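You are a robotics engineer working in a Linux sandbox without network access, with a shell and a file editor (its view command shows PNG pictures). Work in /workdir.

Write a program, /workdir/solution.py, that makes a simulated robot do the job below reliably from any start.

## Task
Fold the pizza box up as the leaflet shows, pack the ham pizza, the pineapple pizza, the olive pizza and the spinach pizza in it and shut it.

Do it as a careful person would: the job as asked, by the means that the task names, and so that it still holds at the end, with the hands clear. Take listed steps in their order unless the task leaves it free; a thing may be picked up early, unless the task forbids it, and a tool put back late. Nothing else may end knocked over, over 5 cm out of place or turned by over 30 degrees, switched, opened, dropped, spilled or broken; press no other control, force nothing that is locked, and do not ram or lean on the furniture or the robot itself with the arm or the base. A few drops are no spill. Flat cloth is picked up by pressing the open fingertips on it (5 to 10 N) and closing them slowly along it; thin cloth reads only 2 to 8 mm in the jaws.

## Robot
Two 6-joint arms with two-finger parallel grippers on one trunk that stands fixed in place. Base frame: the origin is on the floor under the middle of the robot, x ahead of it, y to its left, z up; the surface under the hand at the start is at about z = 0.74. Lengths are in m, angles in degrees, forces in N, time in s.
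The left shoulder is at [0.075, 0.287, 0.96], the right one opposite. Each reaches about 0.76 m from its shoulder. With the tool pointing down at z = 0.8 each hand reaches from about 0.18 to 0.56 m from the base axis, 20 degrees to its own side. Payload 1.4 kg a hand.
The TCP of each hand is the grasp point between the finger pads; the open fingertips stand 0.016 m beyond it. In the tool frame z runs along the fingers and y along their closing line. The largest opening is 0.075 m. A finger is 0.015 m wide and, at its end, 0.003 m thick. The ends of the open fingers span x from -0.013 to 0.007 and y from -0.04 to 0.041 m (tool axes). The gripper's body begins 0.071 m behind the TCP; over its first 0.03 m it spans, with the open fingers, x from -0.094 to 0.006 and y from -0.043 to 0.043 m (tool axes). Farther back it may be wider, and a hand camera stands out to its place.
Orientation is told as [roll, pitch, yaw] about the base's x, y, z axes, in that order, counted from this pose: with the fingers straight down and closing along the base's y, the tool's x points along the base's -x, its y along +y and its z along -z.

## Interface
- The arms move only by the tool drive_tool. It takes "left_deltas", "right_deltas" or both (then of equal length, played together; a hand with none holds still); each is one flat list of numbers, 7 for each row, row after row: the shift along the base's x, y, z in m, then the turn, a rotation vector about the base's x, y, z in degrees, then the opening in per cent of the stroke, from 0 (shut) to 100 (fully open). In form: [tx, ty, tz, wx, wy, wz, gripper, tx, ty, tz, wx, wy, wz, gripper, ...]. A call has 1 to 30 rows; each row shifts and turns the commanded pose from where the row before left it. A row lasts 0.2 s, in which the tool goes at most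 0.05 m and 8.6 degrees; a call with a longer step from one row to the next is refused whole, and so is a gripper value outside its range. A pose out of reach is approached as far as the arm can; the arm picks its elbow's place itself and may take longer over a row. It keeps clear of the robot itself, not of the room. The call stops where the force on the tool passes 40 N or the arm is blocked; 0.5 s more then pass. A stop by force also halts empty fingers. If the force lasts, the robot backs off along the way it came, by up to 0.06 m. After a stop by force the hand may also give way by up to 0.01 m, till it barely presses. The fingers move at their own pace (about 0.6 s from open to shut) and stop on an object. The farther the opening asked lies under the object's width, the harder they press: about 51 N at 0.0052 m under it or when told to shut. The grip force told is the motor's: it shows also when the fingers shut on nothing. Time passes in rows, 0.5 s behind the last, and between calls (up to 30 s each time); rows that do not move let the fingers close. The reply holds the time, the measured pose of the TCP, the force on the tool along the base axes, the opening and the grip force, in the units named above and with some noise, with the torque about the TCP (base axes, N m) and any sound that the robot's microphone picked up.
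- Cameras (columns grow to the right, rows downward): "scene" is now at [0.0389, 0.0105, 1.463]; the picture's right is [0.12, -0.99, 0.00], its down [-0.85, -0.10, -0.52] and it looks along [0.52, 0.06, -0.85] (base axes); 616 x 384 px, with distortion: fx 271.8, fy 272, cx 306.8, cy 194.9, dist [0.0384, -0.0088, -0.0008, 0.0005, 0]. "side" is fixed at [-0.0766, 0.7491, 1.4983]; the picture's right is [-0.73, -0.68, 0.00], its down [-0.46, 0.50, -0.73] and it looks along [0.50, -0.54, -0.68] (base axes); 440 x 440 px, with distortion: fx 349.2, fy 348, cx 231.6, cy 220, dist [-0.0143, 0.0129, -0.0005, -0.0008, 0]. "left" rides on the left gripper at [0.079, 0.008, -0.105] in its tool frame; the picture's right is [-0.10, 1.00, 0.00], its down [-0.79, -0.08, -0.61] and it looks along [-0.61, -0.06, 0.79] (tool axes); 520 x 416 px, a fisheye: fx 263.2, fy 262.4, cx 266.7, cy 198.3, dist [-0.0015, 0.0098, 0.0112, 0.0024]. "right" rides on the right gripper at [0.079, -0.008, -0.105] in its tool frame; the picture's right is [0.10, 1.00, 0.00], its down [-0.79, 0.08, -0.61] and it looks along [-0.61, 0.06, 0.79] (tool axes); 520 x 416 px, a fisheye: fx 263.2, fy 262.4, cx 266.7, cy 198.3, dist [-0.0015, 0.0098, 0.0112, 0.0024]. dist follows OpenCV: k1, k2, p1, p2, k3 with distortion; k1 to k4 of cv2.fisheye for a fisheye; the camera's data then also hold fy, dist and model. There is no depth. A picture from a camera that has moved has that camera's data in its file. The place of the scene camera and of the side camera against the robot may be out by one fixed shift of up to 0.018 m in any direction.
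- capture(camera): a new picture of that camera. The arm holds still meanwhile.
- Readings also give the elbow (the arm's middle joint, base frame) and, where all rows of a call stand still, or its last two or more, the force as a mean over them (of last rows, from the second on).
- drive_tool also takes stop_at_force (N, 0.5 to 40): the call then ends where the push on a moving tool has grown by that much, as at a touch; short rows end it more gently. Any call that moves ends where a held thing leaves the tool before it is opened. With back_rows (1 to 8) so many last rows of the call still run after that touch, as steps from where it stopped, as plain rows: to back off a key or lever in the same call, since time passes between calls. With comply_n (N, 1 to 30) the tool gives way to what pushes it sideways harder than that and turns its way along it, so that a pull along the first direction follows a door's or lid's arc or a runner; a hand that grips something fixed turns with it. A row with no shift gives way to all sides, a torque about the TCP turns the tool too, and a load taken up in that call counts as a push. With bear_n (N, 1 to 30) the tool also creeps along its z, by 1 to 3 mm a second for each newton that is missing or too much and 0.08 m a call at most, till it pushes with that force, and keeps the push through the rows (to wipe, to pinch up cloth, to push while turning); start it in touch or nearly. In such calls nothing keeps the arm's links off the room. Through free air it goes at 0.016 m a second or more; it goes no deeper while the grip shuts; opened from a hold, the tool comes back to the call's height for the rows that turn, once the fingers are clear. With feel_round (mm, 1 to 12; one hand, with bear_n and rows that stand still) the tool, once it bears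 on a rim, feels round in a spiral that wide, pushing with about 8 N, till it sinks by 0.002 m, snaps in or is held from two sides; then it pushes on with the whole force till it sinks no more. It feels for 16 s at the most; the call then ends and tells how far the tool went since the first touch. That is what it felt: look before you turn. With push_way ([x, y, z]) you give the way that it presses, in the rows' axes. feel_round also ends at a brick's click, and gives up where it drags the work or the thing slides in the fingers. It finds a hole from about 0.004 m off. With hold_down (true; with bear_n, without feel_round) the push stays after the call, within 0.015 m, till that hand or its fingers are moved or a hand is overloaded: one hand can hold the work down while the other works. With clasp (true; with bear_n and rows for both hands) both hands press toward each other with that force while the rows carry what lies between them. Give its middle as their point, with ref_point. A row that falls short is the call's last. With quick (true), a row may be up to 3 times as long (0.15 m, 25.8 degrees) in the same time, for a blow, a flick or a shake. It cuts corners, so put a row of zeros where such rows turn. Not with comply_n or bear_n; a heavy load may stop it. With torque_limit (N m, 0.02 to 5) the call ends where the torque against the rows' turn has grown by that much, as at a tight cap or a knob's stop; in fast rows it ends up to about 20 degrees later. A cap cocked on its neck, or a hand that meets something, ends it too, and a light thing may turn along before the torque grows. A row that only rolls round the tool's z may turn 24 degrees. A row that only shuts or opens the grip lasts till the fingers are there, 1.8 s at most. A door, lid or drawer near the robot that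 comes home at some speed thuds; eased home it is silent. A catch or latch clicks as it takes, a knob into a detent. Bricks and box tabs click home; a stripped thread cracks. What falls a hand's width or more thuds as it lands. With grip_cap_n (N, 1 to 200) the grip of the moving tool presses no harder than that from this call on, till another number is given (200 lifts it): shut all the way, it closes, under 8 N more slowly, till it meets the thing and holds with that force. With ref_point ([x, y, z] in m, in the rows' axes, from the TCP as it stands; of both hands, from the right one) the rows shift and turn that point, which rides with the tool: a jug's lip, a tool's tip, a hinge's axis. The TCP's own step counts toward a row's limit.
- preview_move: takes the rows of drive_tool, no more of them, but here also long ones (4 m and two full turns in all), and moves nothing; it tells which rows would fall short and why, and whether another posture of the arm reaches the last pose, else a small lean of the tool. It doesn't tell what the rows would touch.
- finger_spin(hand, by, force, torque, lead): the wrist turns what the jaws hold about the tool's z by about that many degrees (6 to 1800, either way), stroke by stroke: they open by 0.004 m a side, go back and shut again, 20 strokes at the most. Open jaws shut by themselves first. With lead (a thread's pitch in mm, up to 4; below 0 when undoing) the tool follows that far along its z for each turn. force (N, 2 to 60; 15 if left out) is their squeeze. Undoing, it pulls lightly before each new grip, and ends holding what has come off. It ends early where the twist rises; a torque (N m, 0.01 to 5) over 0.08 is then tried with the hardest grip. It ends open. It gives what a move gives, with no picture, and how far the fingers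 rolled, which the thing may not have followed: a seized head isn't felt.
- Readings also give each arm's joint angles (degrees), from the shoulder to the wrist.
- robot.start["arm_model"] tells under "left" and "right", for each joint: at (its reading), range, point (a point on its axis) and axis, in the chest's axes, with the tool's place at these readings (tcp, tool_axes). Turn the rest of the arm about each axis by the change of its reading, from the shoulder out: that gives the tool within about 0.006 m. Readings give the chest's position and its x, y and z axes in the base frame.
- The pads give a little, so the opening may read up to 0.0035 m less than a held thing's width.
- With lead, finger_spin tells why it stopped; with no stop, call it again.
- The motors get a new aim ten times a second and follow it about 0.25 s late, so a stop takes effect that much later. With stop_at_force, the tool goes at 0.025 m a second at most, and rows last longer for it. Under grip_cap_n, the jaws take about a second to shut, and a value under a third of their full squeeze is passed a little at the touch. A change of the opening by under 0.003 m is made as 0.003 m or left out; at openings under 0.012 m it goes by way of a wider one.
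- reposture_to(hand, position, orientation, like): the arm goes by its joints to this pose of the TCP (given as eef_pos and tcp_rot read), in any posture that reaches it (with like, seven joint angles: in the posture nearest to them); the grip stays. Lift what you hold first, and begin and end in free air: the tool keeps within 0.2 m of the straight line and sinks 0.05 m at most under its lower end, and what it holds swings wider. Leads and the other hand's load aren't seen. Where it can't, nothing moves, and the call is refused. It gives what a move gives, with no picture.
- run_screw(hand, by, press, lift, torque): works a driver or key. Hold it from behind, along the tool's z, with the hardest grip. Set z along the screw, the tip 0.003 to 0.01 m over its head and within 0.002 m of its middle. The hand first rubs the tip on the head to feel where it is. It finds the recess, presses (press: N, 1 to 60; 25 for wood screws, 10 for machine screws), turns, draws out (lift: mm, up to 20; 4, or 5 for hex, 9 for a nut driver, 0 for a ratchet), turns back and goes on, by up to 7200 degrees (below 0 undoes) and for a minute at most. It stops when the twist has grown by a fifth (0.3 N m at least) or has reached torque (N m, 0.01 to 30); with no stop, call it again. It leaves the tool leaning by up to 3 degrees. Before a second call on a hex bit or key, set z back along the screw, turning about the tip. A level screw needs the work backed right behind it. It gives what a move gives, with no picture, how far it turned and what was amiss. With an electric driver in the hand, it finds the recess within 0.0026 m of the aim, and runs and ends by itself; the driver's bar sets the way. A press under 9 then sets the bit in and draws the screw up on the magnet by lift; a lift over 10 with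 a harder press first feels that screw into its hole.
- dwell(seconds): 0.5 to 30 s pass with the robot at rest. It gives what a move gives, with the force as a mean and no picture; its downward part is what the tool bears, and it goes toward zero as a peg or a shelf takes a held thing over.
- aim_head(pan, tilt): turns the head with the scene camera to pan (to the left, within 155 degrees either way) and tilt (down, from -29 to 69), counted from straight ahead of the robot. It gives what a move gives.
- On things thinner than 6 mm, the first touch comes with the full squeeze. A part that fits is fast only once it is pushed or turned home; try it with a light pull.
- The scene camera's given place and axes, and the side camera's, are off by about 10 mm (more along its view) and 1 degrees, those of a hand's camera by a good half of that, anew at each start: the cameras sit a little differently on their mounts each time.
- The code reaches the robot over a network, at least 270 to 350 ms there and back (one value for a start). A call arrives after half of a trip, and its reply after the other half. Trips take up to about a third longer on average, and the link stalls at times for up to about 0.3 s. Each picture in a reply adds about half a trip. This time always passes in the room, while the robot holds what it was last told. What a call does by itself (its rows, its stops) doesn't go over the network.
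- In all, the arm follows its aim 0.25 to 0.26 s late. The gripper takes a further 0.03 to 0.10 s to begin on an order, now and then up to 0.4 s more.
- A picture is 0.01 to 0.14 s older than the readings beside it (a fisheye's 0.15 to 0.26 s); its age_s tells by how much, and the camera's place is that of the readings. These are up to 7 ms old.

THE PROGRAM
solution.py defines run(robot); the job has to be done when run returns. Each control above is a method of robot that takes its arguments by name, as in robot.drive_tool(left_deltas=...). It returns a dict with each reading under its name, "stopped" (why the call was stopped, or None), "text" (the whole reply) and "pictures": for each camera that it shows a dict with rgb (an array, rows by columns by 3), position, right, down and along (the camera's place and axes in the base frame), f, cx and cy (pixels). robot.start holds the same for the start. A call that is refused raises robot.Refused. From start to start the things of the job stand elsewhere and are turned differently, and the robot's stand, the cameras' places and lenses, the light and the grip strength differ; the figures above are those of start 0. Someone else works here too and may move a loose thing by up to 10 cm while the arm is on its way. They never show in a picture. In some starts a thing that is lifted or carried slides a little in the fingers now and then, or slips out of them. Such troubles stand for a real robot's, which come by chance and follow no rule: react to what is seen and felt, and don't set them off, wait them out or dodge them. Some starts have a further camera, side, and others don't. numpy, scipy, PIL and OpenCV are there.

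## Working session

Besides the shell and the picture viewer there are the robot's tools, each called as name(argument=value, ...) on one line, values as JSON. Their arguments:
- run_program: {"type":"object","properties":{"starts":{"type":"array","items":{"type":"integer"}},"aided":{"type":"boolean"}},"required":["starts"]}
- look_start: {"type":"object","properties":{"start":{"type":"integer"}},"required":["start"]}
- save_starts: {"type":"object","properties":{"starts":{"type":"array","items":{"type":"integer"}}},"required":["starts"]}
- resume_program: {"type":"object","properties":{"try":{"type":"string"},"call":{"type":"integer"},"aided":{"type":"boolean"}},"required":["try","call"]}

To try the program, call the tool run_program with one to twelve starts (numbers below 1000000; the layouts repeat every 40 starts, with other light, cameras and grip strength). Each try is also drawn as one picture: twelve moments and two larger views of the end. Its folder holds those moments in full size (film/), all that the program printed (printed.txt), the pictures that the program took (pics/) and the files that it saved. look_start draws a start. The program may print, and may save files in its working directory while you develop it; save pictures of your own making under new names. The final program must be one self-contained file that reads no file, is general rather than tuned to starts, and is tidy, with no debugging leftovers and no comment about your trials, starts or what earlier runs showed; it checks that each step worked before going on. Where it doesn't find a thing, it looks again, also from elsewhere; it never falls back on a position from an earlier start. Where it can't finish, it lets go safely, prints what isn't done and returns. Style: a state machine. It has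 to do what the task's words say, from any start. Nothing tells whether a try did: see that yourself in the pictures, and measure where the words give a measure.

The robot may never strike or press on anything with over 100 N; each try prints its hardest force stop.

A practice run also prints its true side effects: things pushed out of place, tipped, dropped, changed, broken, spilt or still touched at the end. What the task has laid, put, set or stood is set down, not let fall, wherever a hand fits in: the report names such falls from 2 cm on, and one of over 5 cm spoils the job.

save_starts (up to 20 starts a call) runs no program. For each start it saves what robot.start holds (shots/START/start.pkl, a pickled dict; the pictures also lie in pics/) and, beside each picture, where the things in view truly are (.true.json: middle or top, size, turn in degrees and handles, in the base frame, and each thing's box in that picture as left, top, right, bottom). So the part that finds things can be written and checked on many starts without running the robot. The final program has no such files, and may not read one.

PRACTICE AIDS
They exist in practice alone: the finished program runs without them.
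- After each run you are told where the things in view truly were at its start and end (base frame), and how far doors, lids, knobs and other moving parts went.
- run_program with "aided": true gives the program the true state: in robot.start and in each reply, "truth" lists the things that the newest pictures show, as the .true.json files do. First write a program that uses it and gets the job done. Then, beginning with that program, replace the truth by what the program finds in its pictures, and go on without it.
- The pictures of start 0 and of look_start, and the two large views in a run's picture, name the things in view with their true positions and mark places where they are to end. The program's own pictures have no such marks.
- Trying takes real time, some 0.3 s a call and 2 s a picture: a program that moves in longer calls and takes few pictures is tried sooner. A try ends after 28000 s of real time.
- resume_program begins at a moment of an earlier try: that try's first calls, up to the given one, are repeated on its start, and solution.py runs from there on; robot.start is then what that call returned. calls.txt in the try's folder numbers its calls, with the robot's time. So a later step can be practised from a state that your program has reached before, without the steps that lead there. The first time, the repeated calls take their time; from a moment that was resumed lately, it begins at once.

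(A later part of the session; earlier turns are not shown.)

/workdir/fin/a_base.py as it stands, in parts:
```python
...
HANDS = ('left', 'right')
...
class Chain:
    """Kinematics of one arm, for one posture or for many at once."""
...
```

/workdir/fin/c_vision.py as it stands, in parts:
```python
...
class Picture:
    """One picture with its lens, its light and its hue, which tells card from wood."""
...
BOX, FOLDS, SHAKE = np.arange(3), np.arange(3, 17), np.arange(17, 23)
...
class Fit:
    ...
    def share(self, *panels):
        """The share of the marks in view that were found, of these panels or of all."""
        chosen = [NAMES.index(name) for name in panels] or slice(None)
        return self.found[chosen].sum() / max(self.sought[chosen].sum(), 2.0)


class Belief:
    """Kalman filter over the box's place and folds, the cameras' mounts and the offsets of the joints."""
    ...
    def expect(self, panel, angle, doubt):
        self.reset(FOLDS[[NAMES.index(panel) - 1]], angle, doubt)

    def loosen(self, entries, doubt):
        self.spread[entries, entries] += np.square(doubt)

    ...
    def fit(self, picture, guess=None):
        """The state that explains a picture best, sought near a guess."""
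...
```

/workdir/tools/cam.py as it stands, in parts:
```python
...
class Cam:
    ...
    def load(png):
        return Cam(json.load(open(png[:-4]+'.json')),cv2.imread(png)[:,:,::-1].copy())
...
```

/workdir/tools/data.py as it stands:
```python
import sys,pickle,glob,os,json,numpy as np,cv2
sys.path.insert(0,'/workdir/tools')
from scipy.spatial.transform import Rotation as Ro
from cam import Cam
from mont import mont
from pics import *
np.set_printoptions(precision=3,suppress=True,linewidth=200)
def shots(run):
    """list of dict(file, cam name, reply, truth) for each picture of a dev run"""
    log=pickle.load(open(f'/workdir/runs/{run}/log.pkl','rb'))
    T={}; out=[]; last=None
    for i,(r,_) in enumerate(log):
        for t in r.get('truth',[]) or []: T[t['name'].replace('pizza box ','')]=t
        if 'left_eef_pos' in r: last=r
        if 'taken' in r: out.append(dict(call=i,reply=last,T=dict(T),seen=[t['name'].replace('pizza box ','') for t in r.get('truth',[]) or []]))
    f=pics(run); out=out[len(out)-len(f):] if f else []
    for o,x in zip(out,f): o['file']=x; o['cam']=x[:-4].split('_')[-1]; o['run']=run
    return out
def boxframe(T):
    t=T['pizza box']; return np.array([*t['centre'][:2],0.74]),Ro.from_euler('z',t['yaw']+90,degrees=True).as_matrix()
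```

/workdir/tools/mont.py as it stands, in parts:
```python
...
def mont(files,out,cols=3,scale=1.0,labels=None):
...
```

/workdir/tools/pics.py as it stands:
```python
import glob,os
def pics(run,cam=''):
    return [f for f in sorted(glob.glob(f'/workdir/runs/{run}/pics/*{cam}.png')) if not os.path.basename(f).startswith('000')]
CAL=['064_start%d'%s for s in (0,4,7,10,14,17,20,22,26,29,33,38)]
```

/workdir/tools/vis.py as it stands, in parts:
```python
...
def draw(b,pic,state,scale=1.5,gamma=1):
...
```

```bash
cd /workdir && cat fin/g_worker.py src/dev3.py
```

```text
# ---------------------------------------------------------------- acting, looking and planning

ENOUGH, PLENTY = 8.0, 20.0
PLACINGS = np.array(list(product(range(200, 461, 20), range(20, 341, 20), range(-30, 31, 10))), float)
CAMERA_VIEWS = {
    'left': [((40, 30, 150), ACROSS @ pitch(8)), ((20, 0, 115), yaw(-45)), ((0, 0, 115), lean((0, -1), 30)), ((90, 0, 120), pitch(-10)),
             ((0, -20, 120), yaw(75) @ pitch(-5)), ((0, 0, 115), lean((0, 1), 30)), ((90, 0, 115), pitch(-25) @ ACROSS),
             ((-20, 0, 120), ACROSS @ pitch(-12)), ((0, -50, 130), pitch(-10))],
    'right': [((0, -70, 150), yaw(90) @ pitch(-5)), ((0, -50, 115), yaw(55) @ pitch(-15)), ((10, -50, 115), lean((0, -1), 25) @ pitch(-5)),
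              ((-30, -60, 120), lean((0, -1), 25) @ yaw(125)), ((40, -80, 130), yaw(35) @ pitch(-24)), ((30, -30, 120), yaw(80) @ pitch(-25))]}


class Setback(Exception):
    """A step has failed; the hands are to be freed before it is tried again."""


def table_frames(placings):
    return np.c_[placings[:, :2], np.full(len(placings), TABLE)], Rotation.from_rotvec(np.outer(placings[:, 2], UP), degrees=True).as_matrix()


class Worker:
    """The robot with what it knows of the table."""

    def __init__(self, robot):
        self.robot, self.belief = robot, Belief()
        self.arms = {name: Arm(name, robot.start, self.belief) for name in HANDS}
        self.left, self.right = self.arms.values()
        self.things, self.clicks = {}, 0

    def other(self, arm):
        return self.right if arm is self.left else self.left

    def send(self, arm, rows, cap):
        """One call of drive_tool; gives what cut it short, if anything did."""
        reply = self.robot.drive_tool(**{arm.name + '_deltas': rows.ravel().tolist()}, grip_cap_n=float(cap))
        for each in self.arms.values():
            each.read(reply)
        self.clicks += sum(line.count('click') for line in reply['text'].splitlines() if line.startswith('heard'))
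        return reply['stopped'] or next((line for line in reply['text'].splitlines() if 'out of reach' in line), None)

    def drive(self, arm, aims, cap):
        """Card that leaves the jaws stops a call and slackens both arms; the move then goes on."""
        rows, owners = arm.rows(aims)
        for first in range(0, len(rows), 30):
            trouble = self.send(arm, rows[first:first + 30], cap)
            if trouble:
                for each in self.arms.values():
                    each.sent = each.measured
                if 'held thing' not in trouble:
                    raise Setback(trouble)
                helper = self.other(arm)
                if helper.want.push.any():
                    self.drive(helper, [helper.last_aim], helper.want.cap)
                row = min(first + int(re.search(r'row (\d+)', trouble)[1]), len(rows))
                return self.drive(arm, aims[owners[row - 1]:], cap)

    def do(self, arm, poses, frame=None):
        """Go straight from pose to pose."""
        frame = frame or self.belief.frame()
        for cap, group in groupby(poses, lambda pose: pose.cap):
            self.drive(arm, [aim for pose in group for aim in arm.toward(pose.within(frame))], cap)

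    def travel(self, arm, pose, frame=None):
        """Go through the air to a pose."""
        helper = self.other(arm)
        body = block(helper.chain.forward(helper.joints)[:2], (-94, -45, -215), (104, 45, -60))
        solids = [*self.things.values(), body, block(ON_TABLE, (-999, -999, -999), (999, 999, 0)), *self.box_solids() * bool(self.things)]
        self.drive(arm, arm.route(pose.within(frame or self.belief.frame()), solids), pose.cap)

    def perform(self, arm, poses, frame=None):
        """Travel to the first pose, take out the arm's lag at the second, and go on through the others."""
        self.travel(arm, poses[0], frame)
        self.do(arm, [poses[1].but(hold=max(poses[1].hold, 0.4))], frame)
        arm.correct(1.5)
        self.do(arm, poses[2:], frame)

    def let_go(self, arm):
        """Stop pushing and draw the hand back along its fingers."""
        self.do(arm, [arm.want.free(0), arm.want.free(95 * arm.want.turn[:, 2])], IN_ROOM)

    def park(self, arm):
        rest = Pose(vec(240, 460 * arm.side, 240), gap=OPEN)
        if np.linalg.norm(arm.place() - rest.within(ON_TABLE).place) > 50:
            self.travel(arm, rest, ON_TABLE)

    def picture(self, arm=None):
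        """A picture from a hand at rest or from the head, with its camera put where it is believed to be."""
        name = arm.name if arm else 'scene'
        if arm:
            self.drive(arm, [arm.last_aim], arm.want.cap)
        picture = Picture(name, self.robot.capture(camera=name)['pictures'][name], arm)
        self.belief.place(picture)
        if arm:
            picture.shade_fingers(picture.project(picture.tips))
        return picture

    def study(self, picture, panel=None, angles=(None,), moved=4):
        """Fit the box to a picture, trying each of the angles for one panel; gives the fit if it is good."""
        self.belief.loosen(FOLDS, np.where(np.abs(self.belief.state[FOLDS]) > 8, 1.5, 0.3))
        for doubt in (moved, 22):
            self.belief.loosen(BOX, (doubt, doubt, doubt / 3))
            fits = []
            for angle in angles:
                if panel:
                    self.belief.expect(panel, angle, 6)
                fits.append(self.belief.fit(picture))
            best = max(fits, key=lambda fit: fit.score)
            if best.share() > 0.5:
                self.belief.accept(best)
                return best
        return None

    def look(self, arm, view, panel=None, angles=(None,), moved=4):
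        """Find the box anew and measure a panel's angle, from a second place if the first doesn't show it."""
        for shift in (0, vec(20, -15 * arm.side, 35)):
            self.travel(arm, view.moved(shift, hold=0.2))
            fit = self.study(self.picture(arm), panel, angles, moved)
            if fit and (panel is None or fit.share(panel) > 0.45):
                return
        raise Setback(f'the {panel or "box"} is not where it should be')

    def calibrate(self, arm):
        """Learn the arm's offsets and its camera's mount from views of the box."""
        views = [Pose(vec(*place), turn, OPEN, hold=0.4) for place, turn in CAMERA_VIEWS[arm.name]]
        rooms = [min(self.room({arm.name: [view]})[0], 25) for view in views]
        pictures = []
        for k in sorted(np.argsort(np.negative(rooms), kind='stable')[:len(views) * 2 // 3]):
            self.travel(arm, views[k])
            pictures.append(self.picture(arm))
        self.belief.sight_fingertips(pictures)
        if sum(self.study(picture, moved=0) is None for picture in pictures) > 1:
            raise Setback(f'the {arm.name} camera does not show the box')

    def box_solids(self, panels=NAMES):
        turns, shifts, _, _ = BLANK.pose(np.zeros(3), np.eye(3), self.belief.state[FOLDS])
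        shapes = [BLANK.outlines[k] @ turns[k].T + shifts[k] for k in map(NAMES.index, panels)]
        return [block(self.belief.frame(), corners.min(0) - 99 * UP, corners.max(0)) for corners in shapes]

    def room(self, needs, placings=None, solids=()):
        """The room that the arms have for their poses, with the box where it is or at other placings."""
        frames = table_frames(self.belief.state[None, BOX] if placings is None else placings)
        return np.min([self.arms[hand].room_for(poses, frames, [*self.things.values(), *solids]) for hand, poses in needs.items()], 0)

    def box_room(self, placings):
        turns, shifts, _, _ = BLANK.pose(np.zeros(3), np.eye(3), self.belief.state[FOLDS])
        points = turned(turns[BLANK.panel], BLANK.points[:, 3]) + shifts[BLANK.panel]
        origins, axes = table_frames(placings)
        return clearance(origins[:, None] + points @ np.swapaxes(axes, 1, 2), self.things.values())

    def best_placing(self, ways, later):
        """Where to take the box for the most room now and at the next steps: the room, the placing and the grip for it."""
        here = self.belief.state[BOX]
        free = np.min([self.box_room(here + share * (PLACINGS - here)) + slack for share, slack in ((0.25, 14), (0.5, 10), (0.75, 5), (1, 0))], 0)
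        placings, free = PLACINGS[free > 0], free[free > 0]
        grips = wall_grips()
        lid = self.box_solids(('lid', 'left wing', 'flap'))
        handles = [np.minimum(self.room({'left': [grip]}, placings), self.room({'left': [grip]}, solids=lid)) + 6 for grip in grips]
        now, *then = (np.max([self.room(way.needs(), placings) for way in step], 0) for step in (ways, *later))
        room = np.min([now, free + 6, np.max(handles, 0)], 0)
        scores = np.minimum(room, PLENTY) + 2 * np.minimum(room - ENOUGH, 0) - np.abs(placings - here) @ (0.01, 0.01, 0.06)
        k = np.argmax(scores + sum(0.6 * np.clip(each, 0, 14) for each in then))
        return room[k], placings[k], grips[np.argmax(np.minimum(handles, PLENTY)[:, k])]

    def arrange(self, ways, later=()):
        """The way to do a step that leaves the arms room; the box is moved first where none does."""
        room = max(self.room(way.needs())[0] for way in ways)
        if room < ENOUGH and self.belief['left side'] > 60:
            better, placing, grip = self.best_placing(ways, later)
            if better > room + 4:
                self.carry(placing, grip)
        return max(ways, key=lambda way: min(self.room(way.needs())[0], PLENTY))

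    def carry(self, placing, grip):
        """Slide the box to another place by its left side wall."""
        view = grip.free(vec(0, -30, 85), gap=OPEN)
        self.park(self.right)
        self.look(self.left, view)
        self.perform(self.left, [grip.free(55 * UP, gap=40), grip.free(0, gap=40), grip.but(hold=0.8)])
        self.do(self.left, [grip.but(hold=0.4), grip.free(0, gap=26), grip.free(65 * UP, gap=26)], table_frame(*placing))
        self.belief.reset(BOX, placing, 0)
        self.look(self.left, view, moved=10)


# ================================================================ DEV ONLY
import pickle, glob, time, traceback
np.set_printoptions(precision=1, suppress=True, linewidth=200)
TN = {'left lid wing': 'left wing', 'right lid wing': 'right wing', 'lid flap': 'flap'}
AB = {n: {'lid': 'lid', 'flap': 'flap'}.get(n, ''.join(w[0] for w in n.split())) for n in NAMES}
fi = lambda v: ' '.join('%d' % round(x) for x in v)

class Tap:
    def __init__(s, robot, job): s.r, s.job, s.n, s.start, s.Refused = robot, job, 0, robot.start, robot.Refused
    def __getattr__(s, name):
        def call(**k):
            s.n += 1; r = getattr(s.r, name)(**k); s.job.see(r); return r
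        return call

class Dev(Job):
    def __init__(s, robot):
        s.T, s.shown, s.f, s.cks, s.looks, s.clock = {}, None, open('dev.txt', 'w'), [], [], 0
        tap = Tap(robot, s); ck = None
        if 'arm_model' not in robot.start or robot.start['clock'] > 0:
            st = robot.start; key = np.r_[st['clock'] * 20, st['left_joint angles'], st['right_joint angles']]
            all_ = [c for f in sorted(glob.glob('/workdir/runs/*/ck.pkl')) for c in pickle.load(open(f, 'rb'))]
            ck = min(all_, key=lambda c: np.abs(c['key'] - key).sum()); print('resume', ck['state'], ck['n'], np.abs(ck['key'] - key).sum().round(1))
            tap.start = {**ck['start'], **{k: v for k, v in st.items() if k != 'arm_model'}}; tap.n = ck['n']
        super().__init__(tap)
        s.start = {k: v for k, v in tap.start.items() if k != 'pictures'}
        if ck:
            s.belief.state, s.belief.spread = ck['belief']; s.T = ck['T']; s.state = State[ck['state']]
            s.__dict__.update(ck['job'])
            for h, a in s.arms.items():
                a.__dict__.update(ck['arms'][h]); a.want = Pose(**a.want)
        s.see(robot.start)
    def see(s, r):
        for t in r.get('truth', []) or []:
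            n = t['name'].replace('pizza box ', ''); s.T[TN.get(n, n)] = t
        if 'left_eef_pos' in r: s.last = r; s.clock = r['clock']
    def truth(s):
        t = s.T.get('pizza box')
        if not t: return s.belief.state[:17].copy()
        return np.r_[1000 * np.array(t['centre'][:2]), (t['yaw'] + 270) % 360 - 180, [s.T[n]['now'] if n in s.T else 0 for n in NAMES[1:]]]
    def log(s, *a): print(s.robot.n, *a, file=s.f, flush=True)
    def angles(s, v, old=None): return ' '.join('%s=%d' % (AB[n], round(a)) for k, (n, a) in enumerate(zip(NAMES[1:], v[3:])) if abs(a - (0 if old is None else old[3 + k])) > 1.6)
    def send(s, arm, rows, cap):
        n = s.clicks; trouble = super().send(arm, rows, cap); s.extra = (trouble[:110] if trouble else '') + ' CLICK' * (s.clicks > n)
        if s.extra: s.log('!!', s.extra)
        return trouble
    def show(s, tag, arm):
        tr = s.truth(); o, A = table_frame(*tr[:3]); r = s.last; h = arm.name
        if s.shown is None: s.shown = np.zeros(17)
        ch = s.angles(tr, s.shown); box = fi(tr[:3]) if np.abs(tr[:3] - s.shown[:3]).max() > 1.5 else ''
        m = np.abs(tr - s.shown) > 1.6; m[:3] = bool(box); s.shown[m] = tr[m]
        s.log(tag, '%s[%s] e[%s] F[%s] w%.0f/%.0f |' % (h[0].upper(), fi((arm.place() - o) @ A), fi((arm.place() - arm.want.place) @ A), fi(-np.array(r[h + '_wrist_force']) @ A), arm.width, r[h + '_grasp_force']), box, ch)
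    def do(s, arm, poses, frame=None):
        frame = frame or s.belief.frame()
        for _, g in groupby(poses, lambda p: p.cap):
            g = list(g); cut = [k + 1 for k, p in enumerate(g[:-1]) if p.hold >= SPLIT]
            for a, b in zip([0] + cut, cut + [len(g)]):
                super().do(arm, g[a:b], frame); s.show('do', arm)
    def travel(s, arm, pose, frame=None):
        super().travel(arm, pose, frame); s.show('go', arm)
    def picture(s, arm=None):
        p = super().picture(arm); p.n = s.robot.n; p.truth = s.truth(); return p
    def study(s, picture, panel=None, angles=(None,), moved=4):
        s.looks.append(dict(n=picture.n, cam=picture.name, joints=picture.joints, belief=(s.belief.state.copy(), s.belief.spread.copy()), panel=panel, angles=list(angles), moved=moved, truth=picture.truth))
        t = time.process_time(); fit = super().study(picture, panel, angles, moved); t = time.process_time() - t
        e = s.belief.state[:17] - picture.truth
        s.log('SEE', picture.n, picture.name, panel or '', 'FAIL' if not fit else 'sh %.2f' % fit.share() + (' %.2f a=%d' % (fit.share(panel), s.belief[panel]) if panel else ''), 'err', e[:3], ' '.join('%s%+d' % (AB[n], round(x)) for n, x in zip(NAMES[1:], e[3:]) if abs(x) > 3), '%.1fs' % t)
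        return fit
    def calibrate(s, arm):
        super().calibrate(arm); s.log('offset', arm.name, arm.offset, s.belief.state[MOUNT[arm.name]])
    def checkpoint(s):
        s.robot.dwell(seconds=0.5); r = s.last
        s.cks.append(dict(key=np.r_[r['clock'] * 20, r['left_joint angles'], r['right_joint angles']], n=s.robot.n, state=s.state.name, start=s.start, T=dict(s.T),
            belief=(s.belief.state.copy(), s.belief.spread.copy()), job={k: pickle.loads(pickle.dumps(getattr(s, k))) for k in KEEP},
            arms={h: {**{k: np.copy(getattr(a, k)) for k in ('wanted', 'lead', 'trim')}, 'sent': a.sent, 'last_aim': getattr(a, 'last_aim', None), 'want': dict(a.want.__dict__)} for h, a in s.arms.items()}))
        s.save(); s.log('CHECKPOINT', s.state.name)
    def save(s):
        pickle.dump(s.cks, open('ck.pkl', 'wb')); pickle.dump((s.start, s.looks), open('looks.pkl', 'wb'))
    def arrange(s, ways, later=()):
        s.checkpoint(); w = super().arrange(ways, later)
        s.log('ARRANGE', type(w).__name__, getattr(w, 'panel', ''), [w is x for x in ways].index(True), 'room %d' % s.room(w.needs())[0]); return w
    def carry(s, placing, grip):
        s.log('CARRY', placing, grip.place); super().carry(placing, grip)
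    def step(s):
        old = s.state; super().step(); tr = s.truth()
        if old is not s.state:
            line = '%s %ds [%s] %s' % (old.name, s.clock, fi(tr[:3]), s.angles(tr, getattr(s, 'told', None))); s.told = tr; print(line); s.log('==', line)
        if old.name == STOP_AFTER and old is not s.state or sum(s.setbacks.values()) >= MAX_SETBACKS:
            s.checkpoint(); raise SystemExit
    def free_hands(s):
        s.log('SETBACK'); print('  at call', s.robot.n, s.angles(s.truth())); super().free_hands()

def run(robot):
    job = Dev(robot)
    try:
        job.run()
    except SystemExit:
        pass
    finally:
        job.save()
KEEP = ('things', 'board', 'packed')
```

```bash
cd /workdir && cat fin/h_job.py; cat tools/vis.py tools/mont.py
```

```text
# ---------------------------------------------------------------- the job

SLOT_PLACES = [(36, 36), (-32, 36), (36, -36), (-32, -36)]
ATTEMPTS = 4


class State(Enum):
    SURVEY = 'finding the blank, the pizzas and the leaflet'
    SIDES = 'raising the side walls'
    SECOND_HAND = 'sighting the right hand in'
    EARS = 'folding the ears in'
    INNER_WALL = 'creasing the inner wall'
    FRONT_WALL = 'raising the front wall and locking the inner wall over the ears'
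    LID_EDGES = 'folding up the wings and the flap of the lid'
    BACK_WALL = 'raising the back wall'
    PACK = 'packing the pizzas'
    SHUT = 'shutting the lid'
    DONE = 'done'


def slots(u, v):
    return [Slot(u, v, twist, slant) for slant in (-24, -10) for twist in (35, 55)]


class Job(Worker):
    """The state machine: each state does its step, checks it and names the next state."""

    def __init__(self, robot):
        super().__init__(robot)
        self.state, self.setbacks = State.SURVEY, Counter()
        self.board, self.packed = None, []

    def run(self):
        while self.state is not State.DONE:
            if self.setbacks[self.state] >= ATTEMPTS:
                states = list(State)
                print('Not done:', '; '.join(state.value for state in states[states.index(self.state):-1]) + '.')
                return
            self.step()
        print('The box is folded, packed and shut.')

    def step(self):
        try:
            if self.setbacks[self.state] and self.state is not State.SURVEY:
                self.find_things()
            self.state = getattr(self, self.state.name.lower())()
        except (Setback, self.robot.Refused) as setback:
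            print(f'Setback in {self.state.value}: {setback}')
            self.setbacks[self.state] += 1
            self.free_hands()

    def free_hands(self):
        """Let go, rise and park; a hand that is stopped on the way tries again from where it is."""
        for arm, _ in product(self.arms.values(), range(3)):
            arm.relax()
            try:
                if arm.want.place[2] < TABLE + 150:
                    gap = min(arm.width + 20, OPEN) if arm.width > 1.5 else 0
                    self.do(arm, [arm.want.but(gap=gap, hold=0.4), arm.want.free(90 * unit(arm.want.turn[:, 2] + UP), gap=gap)], IN_ROOM)
                self.park(arm)
            except (Setback, self.robot.Refused):
                continue

    def find_things(self):
        """Find the box, the board and the leaflet with the head, turned another way if need be."""
        for pan, tilt in ((18, 58), (5, 52), (30, 64)):
            self.robot.aim_head(pan=pan, tilt=tilt)
            self.robot.dwell(seconds=0.5)
            picture = self.picture()
            placing, score = find_box(picture, self.belief)
            if score > 0.25:
                self.belief.reset(BOX, placing, (12, 12, 3))
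                self.belief.loosen(MOUNT['scene'], (1, 1, 1, 0.2, 0.2, 0.2))
                self.study(picture)
                if self.place_things(picture):
                    return picture
        raise Setback('the box, the board and the leaflet are not all in sight')

    def place_things(self, picture):
        self.belief.place(picture)
        (board, board_score), (leaflet, leaflet_score) = find_board(picture), find_leaflet(picture)
        if board_score > 0.45:
            self.board = table_frame(*board)
            self.things['board'] = block(self.board, (-BOARD / 2, -BOARD / 2, -99), (BOARD / 2, BOARD / 2, BOARD_TOP))
            self.things['pizzas'] = block(self.board, (-74, -74, -99), (74, 74, BOARD_TOP + PIZZA_TOP))
        if leaflet_score > 0.7:
            origin, axes = table_frame(*leaflet)
            normals, offsets = self.things['leaflet'] = block((origin, axes), (0, 0, -99), LEAFLET)
            normals[3] = axes @ unit(vec(-1, 0, LEAFLET_SLOPE))
            offsets[3] = normals[3] @ origin
        return len(self.things) == 3

    def survey(self):
        self.belief.reset(np.arange(len(DOUBT)), 0, DOUBT)
        self.things = {}
        for arm in self.arms.values():
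            self.park(arm)
        picture = self.find_things()
        self.calibrate(self.left)
        self.place_things(picture)
        return State.SIDES

    def fold(self, flaps, later=()):
        """Stroke a panel over until it stays at its angle."""
        flap, goal = self.arrange(flaps, later), flaps[0].goal
        self.look(self.left, flap.view(), flap.panel, range(0, 100, 12) if self.setbacks[self.state] else [self.belief[flap.panel]])
        for _ in range(8):
            angle = self.belief[flap.panel]
            if angle >= goal:
                return
            if self.room(flap.needs())[0] < 0:
                flap = self.arrange(flaps, later)
            self.perform(self.left, [flap.approach(angle).free(30 * UP), flap.approach(angle), *flap.stroke(angle)])
            self.look(self.left, flap.view(), flap.panel, np.arange(max(angle - 6, 2), min(2 * angle + 65, 100), 11))
            goal -= 2 * (angle > flap.goal - 12)
        raise Setback(f'the {flap.panel} does not stay up')

    def sides(self):
        back_ears = [[Ear(side, BACK)] for side in (LEFT, RIGHT)]
        self.fold(side_walls(LEFT))
        self.fold(side_walls(RIGHT), back_ears)
        return State.SECOND_HAND

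    def second_hand(self):
        self.arrange([Ear(RIGHT, BACK)], [[Ear(LEFT, BACK)]])
        self.park(self.left)
        self.calibrate(self.right)
        return State.EARS

    def ears(self):
        ears = [Ear(RIGHT, BACK), Ear(LEFT, BACK), Ear(RIGHT, FRONT), Ear(LEFT, FRONT)]
        steps = [[ear] for ear in ears] + [inner_walls(), [FrontWall()]]
        for k, ear in enumerate(ears):
            if self.belief[ear.panel] < ear.goal - 4:
                self.arrange([ear], steps[k + 1:k + 3])
                self.fold_ear(ear)
        return State.INNER_WALL

    def fold_ear(self, ear):
        arm, helper = self.arms[ear.hand], self.arms[ear.helper]
        self.park(helper)
        self.look(arm, ear.view(), ear.panel, range(-18, 100, 12) if self.setbacks[self.state] else (-12, 0))
        self.perform(helper, ear.holder())
        for pinches in range(4):
            if self.belief[ear.panel] < 38:
                self.perform(arm, ear.sweep())
                self.look(arm, ear.view(), ear.panel, range(0, 80, 12))
            if self.belief[ear.panel] >= ear.goal - 2 * pinches:
                self.let_go(helper)
                return
            if self.belief[ear.panel] >= 38:
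                self.perform(arm, ear.pinch(4 * pinches))
                self.look(arm, ear.view(), ear.panel, range(48, 110, 12))
        raise Setback(f'the {ear.panel} does not stay in')

    def inner_wall(self):
        self.park(self.right)
        self.fold(inner_walls(), [[FrontWall()]])
        return State.FRONT_WALL

    def front_wall(self):
        front, arm, helper = self.arrange([FrontWall()]), self.left, self.right
        self.look(arm, front.view())
        self.perform(helper, front.holder())
        anchor = helper.place()

        def follow():
            """The held floor goes where the holding fingers go."""
            origin, axes = self.belief.frame()
            return origin + (helper.place() - anchor) * (1, 1, 0), axes

        if self.belief['front wall'] < 14:
            self.perform(arm, front.lift())
            self.belief.expect('front wall', 20, 5)
        angle = self.belief['front wall']
        entry = front.raised(angle, 0).moved(vec(-22, 0, 0), hold=0.2)
        if angle > 20:
            self.travel(arm, entry.free(70 * UP))
        self.do(arm, [entry])
        for pose in [front.raised(each) for each in (20, 35, 50, 65, 75, 84) if each > angle - 8] + front.roll():
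            self.do(arm, [pose], follow())
            arm.correct(1.2)
        self.do(arm, [arm.want.but(grip=True, cap=40, hold=0.8)], IN_ROOM)
        if arm.width > 20:
            raise Setback('the inner wall has not rolled over')
        arm.trim[:] = 0
        self.do(arm, front.slide(), follow())
        frame, self.clicks = follow(), 0
        self.let_go(helper)
        self.park(helper)
        self.do(arm, front.lock(31), frame)
        self.do(arm, [arm.want.free(0, gap=12), arm.want.free(0, gap=40, hold=0.4), arm.want.free(95 * UP, gap=40)], IN_ROOM)
        for panel, angle in (('front wall', 89), ('wall top', 88), ('inner wall', 91)):
            self.belief.expect(panel, angle, 1)
        self.look(arm, front.view(), moved=10)
        if not self.clicks:
            raise Setback('the tabs have not clicked into their slots')
        return State.LID_EDGES

    def lid_edges(self):
        steps = [wings(LEFT), wings(RIGHT), lid_flaps()]
        for k, flaps in enumerate(steps):
            self.fold(flaps, steps[k + 1:])
        return State.BACK_WALL

    def back_wall(self):
        back = self.arrange([BackWall()], [slots(*SLOT_PLACES[0]), slots(*SLOT_PLACES[-1])])
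        self.look(self.left, back.view(), 'back wall', range(0, 50, 10) if self.setbacks[self.state] else [0])
        if self.belief['back wall'] < 15:
            self.perform(self.right, back.holder())
            self.perform(self.left, back.bend())
            self.let_go(self.right)
            self.park(self.right)
            self.belief.expect('lid', 1, 3)
            self.look(self.left, back.view(), 'back wall', range(0, 60, 8), moved=8)
        if self.belief['back wall'] < 15:
            raise Setback('the back wall has not risen')
        return State.PACK

    def spot_pizzas(self, picture, middle, reach, base):
        return [place for place, score in find_pizzas(picture, middle[:2] - reach, middle[:2] + reach, base) if score > 0.47]

    def take_pizza(self, slant):
        """Pick the pizza that lies nearest to the box."""
        arm = self.right
        origin, axes = self.board
        for shift in (vec(0, 0, 150), vec(-60, 0, 130), vec(60, 40, 130), vec(0, -70, 130)):
            self.travel(arm, Pose(origin + shift + (25, 15, 0), yaw(35) @ pitch(-10), OPEN, hold=0.2), IN_ROOM)
            found = self.spot_pizzas(self.picture(arm), origin, 190, BOARD_TOP)
            if found:
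                break
        else:
            raise Setback('no pizza is in sight')
        place = min(found, key=lambda place: np.linalg.norm(place - self.belief.state[BOX[:2]]))
        for _ in range(3):
            grips = [holding_pizza(vec(*place, BOARD_TOP), twist, slant) for twist in (35, 10, 60, -15, 85)]
            solids = [self.things['leaflet'], *self.box_solids()]
            grip = max(grips, key=lambda grip: min(arm.room_for([grip.but(gap=OPEN), grip.free(70 * UP)], table_frames(np.zeros((1, 3))), solids)[0], PLENTY))
            self.travel(arm, grip.free(65 * UP, gap=OPEN, hold=0.2), ON_TABLE)
            found = self.spot_pizzas(self.picture(arm), place, 130, BOARD_TOP)
            if not found:
                raise Setback('the pizza is gone')
            old, place = place, min(found, key=lambda each: np.linalg.norm(each - place))
            if np.linalg.norm(place - old) < 20:
                break
        grip = holding_pizza(vec(*place, BOARD_TOP), 0, 0).but(turn=grip.turn)
        self.do(arm, [grip.free(28 * UP, gap=OPEN, hold=0.4)], ON_TABLE)
        arm.correct(1.5)
        self.do(arm, [grip.free(0, gap=OPEN, speed=50, hold=0.2), grip.but(hold=1.6), grip.moved(60 * UP, speed=100)], ON_TABLE)
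        if not 30 < arm.width < 58:
            raise Setback('the pizza is not in the jaws')

    def pack(self):
        arm = self.right
        while len(self.packed) < 4:
            free = [place for place in SLOT_PLACES if all(np.linalg.norm(place - each) > 35 for each in self.packed)]
            slot = self.arrange(slots(*free[0]), [slots(*free[-1])])
            down, view = slot.pose(), slot.pose().free(100 * UP, gap=OPEN)
            self.park(self.left)
            if not self.packed:
                self.look(arm, view)
            self.take_pizza(slot.slant)
            self.travel(arm, down.moved(68 * UP, speed=120))
            self.do(arm, [down.moved(50 * UP, hold=0.4)])
            arm.correct(1.5)
            self.do(arm, [down.moved(-3 * UP, speed=60, hold=0.4), down.free(0, gap=62, hold=0.6), down.free(70 * UP, gap=62), view.but(hold=0.2)])
            picture = self.picture(arm)
            self.study(picture)
            origin, axes = self.belief.frame()
            for place in self.spot_pizzas(picture, origin, 110, CARD):
                place = (place - origin[:2]) @ axes[:2, :2]
                if np.abs(place).max() < 75 and all(np.linalg.norm(place - each) > 40 for each in self.packed):
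                    self.packed.append(place)
                    break
            else:
                raise Setback('the pizza does not lie in the box')
        return State.SHUT

    def shut(self):
        arm = self.left
        self.park(self.right)
        for _ in range(3):
            rest = self.belief['back wall'], self.belief['lid']
            lid = self.arrange([Lid(slant, *rest) for slant in (-12, -25)])
            self.look(arm, lid.view())
            lid = Lid(lid.slant, self.belief['back wall'], self.belief['lid'])
            self.perform(arm, lid.draw())
            self.belief.expect('back wall', 90, 1)
            self.study(self.picture(arm), 'lid', (34, 42, 50), moved=15)
            self.do(arm, lid.tuck())
            self.do(arm, [arm.want.free(0), arm.want.free(110 * UP)], IN_ROOM)
            self.look(arm, Pose(vec(20, 0, 170), ACROSS, OPEN), 'lid', range(10, 95, 10), moved=10)
            if self.belief['back wall'] + self.belief['lid'] > 172:
                self.park(arm)
                return State.DONE
        raise Setback('the lid does not stay shut')


def run(robot):
    Job(robot).run()
import sys; sys.path.insert(0,'/workdir/tools')
from data import *
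import types
for f in sorted(glob.glob('/workdir/fin/[a-h]_*.py')): exec(compile(open(f).read(),f,'exec'))
TN={'left lid wing':'left wing','right lid wing':'right wing','lid flap':'flap'}
def truth_state(T):
    t=T['pizza box']; T={TN.get(k,k):v for k,v in T.items()}
    return np.r_[1000*np.array(t['centre'][:2]),(t['yaw']+90+180)%360-180,[T[n]['now'] if n in T else 0 for n in NAMES[1:]]]
def chains(run):
    st=pickle.load(open(f'/workdir/runs/{run}/log.pkl','rb'))[0][0]
    return {h:Chain(st['arm_model'][h],np.array(st['chest position'])) for h in HANDS}
def picture(s,ch):
    d=json.load(open(s['file'][:-4]+'.json')); d['rgb']=cv2.imread(s['file'])[:,:,::-1].copy(); h=s['cam']; arm=None
    if h in HANDS:
        r=s['reply']; tool=Rotation.from_euler('xyz',r[h+'_tcp_rot'],degrees=True).as_matrix()@DOWN
        arm=types.SimpleNamespace(chain=ch[h],read_joints=ch[h].inverse(1000*np.array(r[h+'_eef_pos']),tool,np.array(r[h+'_joint angles'])[JOINTS])[0])
    return Picture(h,d,arm)
def draw(b,pic,state,scale=1.5,gamma=1):
    m=b.measure(pic,state,8); o,A=b.frame(state); t,s,_,_=BLANK.pose(o,A,state[FOLDS]); P,ac,seen,wood,faint=BLANK.marks(t,s,pic.eye)
    im=(pic.rgb[:,:,::-1]*(0.7+0.3*pic.clear[...,None])).astype(np.uint8); im=cv2.resize(im,None,fx=scale,fy=scale,interpolation=cv2.INTER_CUBIC)
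    uv=(pic.project(P)+0.5)*scale-0.5
    for i in range(len(P)):
        for k in range(0,8,3):
            if seen[i,k]: cv2.circle(im,tuple(np.int32(np.clip(uv[i,k],-1e3,1e4)*4)),3,(255,0,0) if wood[i] else (0,160,0) if faint[i] else (255,0,255),-1,cv2.LINE_AA,2)
    return im
import sys,cv2,numpy as np
def mont(files,out,cols=3,scale=1.0,labels=None):
    ims=[cv2.imread(f) if isinstance(f,str) else f for f in files]
    ims=[cv2.resize(i,None,fx=scale,fy=scale,interpolation=cv2.INTER_CUBIC if scale>1 else cv2.INTER_AREA) for i in ims]
    h=max(i.shape[0] for i in ims); w=max(i.shape[1] for i in ims)
    rows=(len(ims)+cols-1)//cols
    M=np.zeros((rows*h,cols*w,3),np.uint8)
    for k,i in enumerate(ims):
        r,c=divmod(k,cols); M[r*h:r*h+i.shape[0],c*w:c*w+i.shape[1]]=i
        lab=labels[k] if labels else (files[k][-28:] if isinstance(files[k],str) else str(k))
        cv2.putText(M,lab,(c*w+3,r*h+14),cv2.FONT_HERSHEY_SIMPLEX,0.45,(0,0,0),3)
        cv2.putText(M,lab,(c*w+3,r*h+14),cv2.FONT_HERSHEY_SIMPLEX,0.45,(0,255,255),1)
    cv2.imwrite(out,M)
if __name__=='__main__':
    mont(sys.argv[4:],sys.argv[1],int(sys.argv[2]),float(sys.argv[3]))
```

```bash
cd /workdir && ls runs | tail -8; cat runs/067_start0/dev.txt; cat runs/067_start0/printed.txt | head -20; cat tools/data.py | head -50
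```

```text
064_start4
064_start7
065_start2
066_start0
067_start0
067_start18
067_start26
067_start4
1 go L[-146 315 237] e[-2 2 -3] F[3 5 4] w75/0 | 373 142 -2 
2 go R[-112 -608 240] e[0 -2 0] F[-6 3 -2] w75/0 |  
5 SEE 5 scene  sh 0.96 err [ 7.9 14.4 -0.7]  0.3s
6 go L[47 44 148] e[0 0 -2] F[8 -4 2] w75/0 |  
9 go L[26 15 113] e[-2 0 -2] F[-2 1 -2] w75/0 |  
12 go L[6 14 114] e[-1 -1 -1] F[8 -6 1] w75/0 |  
15 go L[96 15 116] e[-1 2 -4] F[-6 3 -1] w75/0 |  
18 go L[5 -4 118] e[-2 1 -2] F[-6 1 1] w75/0 |  
21 go L[6 16 112] e[-2 2 -3] F[-1 1 -3] w75/0 |  
23 SEE 8 left  sh 0.90 err [ 3.6  5.7 -0.8]  0.3s
23 SEE 11 left  sh 0.94 err [ 5.1  5.3 -0.9]  0.2s
23 SEE 14 left  sh 0.93 err [ 4.1  2.4 -0.1]  0.1s
23 SEE 17 left  sh 0.96 err [ 3.7  2.6 -0.1]  0.1s
23 SEE 20 left  sh 0.93 err [ 3.7  2.9 -0.1]  0.1s
23 SEE 23 left  sh 0.91 err [3.6 2.5 0. ]  0.1s
23 offset left [ 0.  -0.3  0.2 -0.5  1.2  0.8] [-2.3  1.1  4.5  0.3 -0.8  0.3]
23 == SURVEY 43s [373 142 -2] 
24 CHECKPOINT SIDES
24 ARRANGE Flap left side 0 room 33
25 go L[-8 35 93] e[-1 0 -2] F[6 -2 1] w75/0 |  
27 SEE 27 left left side sh 0.95 1.00 a=-1 err [ 2.7  1.7 -0.2]  0.1s
28 go L[-10 82 49] e[-3 2 -2] F[-1 0 -2] w75/0 |  
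29 do L[-10 81 18] e[-3 1 -3] F[0 0 -2] w75/0 |  
30 do L[-10 103 2] e[-3 -3 0] F[-3 0 -18] w75/0 |  
31 do L[-10 83 3] e[-3 5 0] F[2 -6 -23] w54/9 | 373 144 -2 ls=38
32 do L[0 78 82] e[7 -1 2] F[2 0 3] w75/0 |  ls=14
33 go L[-8 32 92] e[-1 -1 -3] F[7 -3 0] w75/0 |  
35 SEE 35 left left side sh 0.96 1.00 a=16 err [2.8 1.8 0. ]  0.8s
36 go L[-12 78 62] e[-5 5 -4] F[-3 0 -1] w75/0 |  
37 do L[-11 78 33] e[-4 5 -2] F[1 0 -2] w75/0 |  
38 do L[-9 68 1] e[-2 -5 -2] F[-4 -4 -17] w74/0 |  
39 do L[-8 64 3] e[-1 -9 0] F[1 -6 -26] w55/7 |  ls=82
40 do L[-3 69 82] e[4 -3 2] F[1 2 3] w73/0 |  ls=40
41 go L[-9 34 94] e[-2 0 -1] F[8 -3 0] w73/0 |  
43 SEE 43 left left side sh 0.98 0.98 a=10 err [2.6 0.3 0.1] ls-29 1.3s
44 go L[-9 79 57] e[-2 6 -4] F[-1 -1 -1] w73/0 |  
45 do L[-10 79 29] e[-3 6 -1] F[-2 1 -2] w73/0 |  
46 do L[-10 71 1] e[-3 -2 -2] F[-4 -4 -18] w73/0 |  
47 do L[-10 65 3] e[-2 -7 0] F[4 -7 -25] w38/0 |  ls=106
48 do L[0 68 79] e[8 -6 -1] F[1 1 2] w75/0 | 373 142 -2 ls=53
49 go L[-9 31 94] e[-2 -2 -1] F[6 -2 0] w75/0 |  
51 SEE 51 left left side sh 0.92 0.93 a=-1 err [2.7 0.9 0.1] ls-54 1.1s
52 go L[-8 80 49] e[-1 1 -2] F[-1 1 -2] w75/0 |  
53 do L[-10 79 19] e[-2 0 -2] F[0 1 -2] w75/0 |  
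54 do L[-11 104 2] e[-3 0 1] F[-3 0 -18] w75/0 |  
55 do L[-10 81 3] e[-2 4 0] F[2 -5 -22] w34/0 | 373 144 -2 ls=86
56 do L[1 78 81] e[8 1 1] F[1 1 3] w74/0 |  ls=53
57 go L[-10 31 94] e[-3 -1 -1] F[7 -2 0] w74/0 |  
59 SEE 59 left left side sh 0.92 0.93 a=-1 err [2.7 0.1 0.1] ls-55 0.8s
60 go L[-12 81 50] e[-4 3 0] F[-1 0 -2] w74/0 |  
61 do L[-11 81 19] e[-4 3 -2] F[-1 0 -2] w74/0 |  
62 do L[-11 102 2] e[-3 -2 1] F[-1 0 -18] w74/0 |  
63 do L[-9 79 3] e[-2 2 0] F[4 -6 -22] w38/0 |  ls=82
64 do L[1 76 81] e[8 -1 1] F[1 2 3] w74/0 |  ls=53
65 go L[-8 30 94] e[0 -2 -1] F[7 -3 0] w74/0 |  
67 SEE 67 left left side sh 0.95 0.91 a=0 err [ 3.2  0.7 -0. ] ls-53 0.8s
68 go L[-8 80 50] e[-2 1 -2] F[-1 1 -3] w74/0 |  
69 do L[-9 80 20] e[-2 1 -2] F[-1 1 -3] w74/0 |  
70 do L[-10 103 2] e[-4 -1 1] F[-3 0 -18] w73/0 |  
71 do L[-10 79 3] e[-3 3 0] F[3 -5 -21] w36/0 | 373 147 -2 ls=84
72 do L[2 77 80] e[8 0 0] F[1 1 3] w74/0 |  ls=53
73 go L[-9 30 95] e[-2 -1 0] F[6 -2 0] w74/0 |  
75 SEE 75 left left side sh 0.92 0.93 a=-1 err [ 3.2 -0.4 -0.1] ls-54 0.8s
76 go L[-11 81 52] e[-4 3 1] F[0 0 -3] w74/0 |  
77 do L[-10 81 21] e[-4 3 0] F[-1 0 -3] w74/0 |  
78 do L[-9 102 2] e[-3 -1 0] F[-3 0 -19] w74/0 |  
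79 do L[-8 78 3] e[-2 2 0] F[2 -5 -23] w34/0 |  ls=90
80 do L[3 74 80] e[10 -2 0] F[2 1 3] w73/0 |  ls=53
81 go L[-10 27 93] e[-3 -3 -2] F[7 -2 0] w73/0 |  
83 SEE 83 left left side sh 0.93 0.91 a=1 err [ 3.  -0.1 -0.3] ls-52 1.0s
84 go L[-9 79 53] e[-2 1 0] F[1 1 -2] w73/0 |  
85 do L[-9 79 22] e[-2 1 -2] F[-1 2 -3] w73/0 |  
86 do L[-9 102 2] e[-2 -1 1] F[-4 0 -18] w73/0 |  
87 do L[-8 80 3] e[-1 4 0] F[4 -5 -22] w38/0 | 373 150 -2 ls=81
88 do L[3 77 81] e[9 1 1] F[1 0 2] w73/0 |  ls=53
89 go L[-7 30 95] e[0 0 0] F[8 -2 0] w73/0 |  
91 SEE 91 left left side sh 0.96 0.91 a=-1 err [ 3.2 -0.1 -0.3] ls-55 0.8s
91 SETBACK
92 do L[2 27 180] e[9 -2 -4] F[0 0 3] w73/0 |  
93 go L[-142 304 238] e[2 -1 -2] F[-5 -1 -3] w73/0 |  
94 CHECKPOINT SIDES
SURVEY 43s [373 142 -2] 
Setback in raising the side walls: the left side does not stay up
  at call 91 ls=53
import sys,pickle,glob,os,json,numpy as np,cv2
sys.path.insert(0,'/workdir/tools')
from scipy.spatial.transform import Rotation as Ro
from cam import Cam
from mont import mont
from pics import *
np.set_printoptions(precision=3,suppress=True,linewidth=200)
def shots(run):
    """list of dict(file, cam name, reply, truth) for each picture of a dev run"""
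    log=pickle.load(open(f'/workdir/runs/{run}/log.pkl','rb'))
    T={}; out=[]; last=None
    for i,(r,_) in enumerate(log):
        for t in r.get('truth',[]) or []: T[t['name'].replace('pizza box ','')]=t
        if 'left_eef_pos' in r: last=r
        if 'taken' in r: out.append(dict(call=i,reply=last,T=dict(T),seen=[t['name'].replace('pizza box ','') for t in r.get('truth',[]) or []]))
    f=pics(run); out=out[len(out)-len(f):] if f else []
    for o,x in zip(out,f): o['file']=x; o['cam']=x[:-4].split('_')[-1]; o['run']=run
    return out
def boxframe(T):
    t=T['pizza box']; return np.array([*t['centre'][:2],0.74]),Ro.from_euler('z',t['yaw']+90,degrees=True).as_matrix()
```

```bash
cd /workdir && cat > tools/lk.py <<'EOF'
import sys; sys.path.insert(0,'/workdir/tools')
from vis import *
def looks(run):
    st,L=pickle.load(open(f'/workdir/runs/{run}/looks.pkl','rb'))
    ch={h:Chain(st['arm_model'][h],np.array(st['chest position'])) for h in HANDS}
    files=sorted(glob.glob(f'/workdir/runs/{run}/pics/*.png'))
    ns=sorted(set(l['n'] for l in L))
    calls=[l for l in open(f'/workdir/runs/{run}/calls.txt')]
    return st,L,ch,files,calls
def pic_of(run,l,ch,f):
    d=json.load(open(f[:-4]+'.json')); d['rgb']=cv2.imread(f)[:,:,::-1].copy(); h=l['cam']
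    arm=types.SimpleNamespace(chain=ch[h],read_joints=l['joints']) if h in HANDS else None
    return Picture(h,d,arm)
EOF
ls runs/067_start0/pics | head -20; head -12 runs/067_start0/calls.txt | cut -c1-150
```

```text
000_left.json
000_left.png
000_right.json
000_right.png
000_scene.json
000_scene.png
000_side.json
000_side.png
006_scene.json
006_scene.png
010_left.json
010_left.png
014_left.json
014_left.png
017_left.json
017_left.png
021_left.json
021_left.png
025_left.json
025_left.png
1 3.4 s drive_tool
2 6.0 s drive_tool
3 7.6 s aim_head
4 8.9 s dwell
5 9.3 s capture
6 16.8 s drive_tool
7 17.8 s drive_tool
8 18.2 s capture
9 21.4 s drive_tool
10 22.5 s drive_tool
11 22.8 s capture
12 26.2 s drive_tool
```

```bash
cd /workdir && cat > tools/lk.py <<'EOF'
import sys; sys.path.insert(0,'/workdir/tools')
from vis import *
np.set_printoptions(precision=1,suppress=True,linewidth=200)
def looks(run):
    st,L=pickle.load(open(f'/workdir/runs/{run}/looks.pkl','rb'))
    ch={h:Chain(st['arm_model'][h],np.array(st['chest position'])) for h in HANDS}
    files=[f for f in sorted(glob.glob(f'/workdir/runs/{run}/pics/*.png')) if not os.path.basename(f).startswith('000')]
    caps=[int(l.split()[0]) for l in open(f'/workdir/runs/{run}/calls.txt') if 'capture' in l]
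    F=dict(zip(caps[::-1],files[::-1]))
    for l in L:
        l['file']=F.get(l['n']); l['ch']=ch; l['run']=run
    return L
def pic_of(l):
    f=l['file']; d=json.load(open(f[:-4]+'.json')); d['rgb']=cv2.imread(f)[:,:,::-1].copy(); h=l['cam']
    arm=types.SimpleNamespace(chain=l['ch'][h],read_joints=l['joints']) if h in HANDS else None
    return Picture(h,d,arm)
def belief_of(l):
    b=Belief(); b.state,b.spread=(x.copy() for x in l['belief']); return b
EOF
cat > tools/t12.py <<'EOF'
from lk import *
L=looks('067_start0'); ims=[]
for l in L:
    if l['n'] in (43,51):
        p=pic_of(l); print(l['n'],l['truth'][3])
        for a in range(0,100,11):
            b=belief_of(l); b.loosen(FOLDS,0.3); b.loosen(BOX,(4,4,1.3)); b.expect('left side',a,6); f=b.fit(p)
            print(a,'%.1f'%f.score,f.state[FOLDS][:3],f.found[:4],f.sought[:4],'%.2f'%f.share())
            if a in (11,44,55) : ims.append(draw(b,p,f.state,1.2))
mont(ims,'tmp/a.png',3)
EOF
python3 tools/t12.py
```

```text
43 39.5
0 47.6 [8.3 0.4 0.8] [ 2.   8.8 11.   3.5] [ 2.   9.  11.   3.5] 0.97
11 51.4 [10.1  0.3  0.8] [ 2.   8.8 11.   3.5] [ 2.   9.  11.   3.5] 0.98
22 49.0 [11.3  0.3  0.8] [ 2.   8.8 11.   3.5] [ 2.   9.  11.   3.5] 0.98
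33 43.5 [38.1  0.3  0.8] [ 2.   8.8 11.   2.5] [ 2.   9.  11.   2.5] 0.95
44 47.0 [41.1  0.3  0.8] [ 2.   8.8 11.   2.5] [ 2.   9.  11.   2.5] 0.98
55 41.8 [44.   0.2  0.7] [ 2.   8.8 11.   2.5] [ 2.   9.  11.   2.5] 0.94
66 33.5 [66.9  0.4  0.7] [ 2.   4.7 11.   2.5] [ 2.   9.  11.   2.5] 0.87
77 34.0 [77.2  0.2  0.7] [ 2.   4.4 11.   2.9] [ 2.   8.  11.   2.9] 0.85
88 36.3 [89.2  0.2  0.6] [ 2.   4.2 11.   2.1] [ 2.   7.  11.   2.1] 0.89
99 38.2 [102.9   0.3   0.8] [ 2.   6.7 11.   0. ] [ 2.   6.9 11.   1. ] 0.92
51 53.1
0 44.7 [-1.4  0.4  0.9] [ 2.   9.  10.   3.5] [ 2.   9.7 11.   3.5] 0.92
11 42.2 [-0.7  0.4  0.9] [ 2.   9.  10.   3.5] [ 2.   9.7 11.   3.5] 0.92
22 36.1 [23.8  0.4  0.9] [ 2.   4.1 10.   2.5] [ 2.   9.  11.   3.5] 0.82
33 32.2 [33.9  0.3  0.9] [ 2.   3.2 10.   2.5] [ 2.   9.  11.   3.5] 0.80
44 37.7 [51.3  0.2  0.8] [ 2.   7.8 10.   2.5] [ 2.   8.8 11.   2.5] 0.91
55 39.0 [52.   0.2  0.9] [ 2.   7.8 10.   2.5] [ 2.   8.8 11.   2.5] 0.91
66 38.9 [55.   0.2  0.9] [ 2.   7.  10.   2.5] [ 2.   8.8 11.   2.5] 0.92
77 33.4 [77.1  0.2  0.8] [ 2.   3.2 10.   2.9] [ 2.   8.  11.   2.9] 0.82
88 32.7 [87.7  0.4  0.6] [ 2.   3.  10.   2.1] [ 2.   7.  11.   2.1] 0.82
99 32.4 [104.    0.3   0.8] [ 2.   7.8 10.   1. ] [ 2.   7.8 11.   1. ] 0.90
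```

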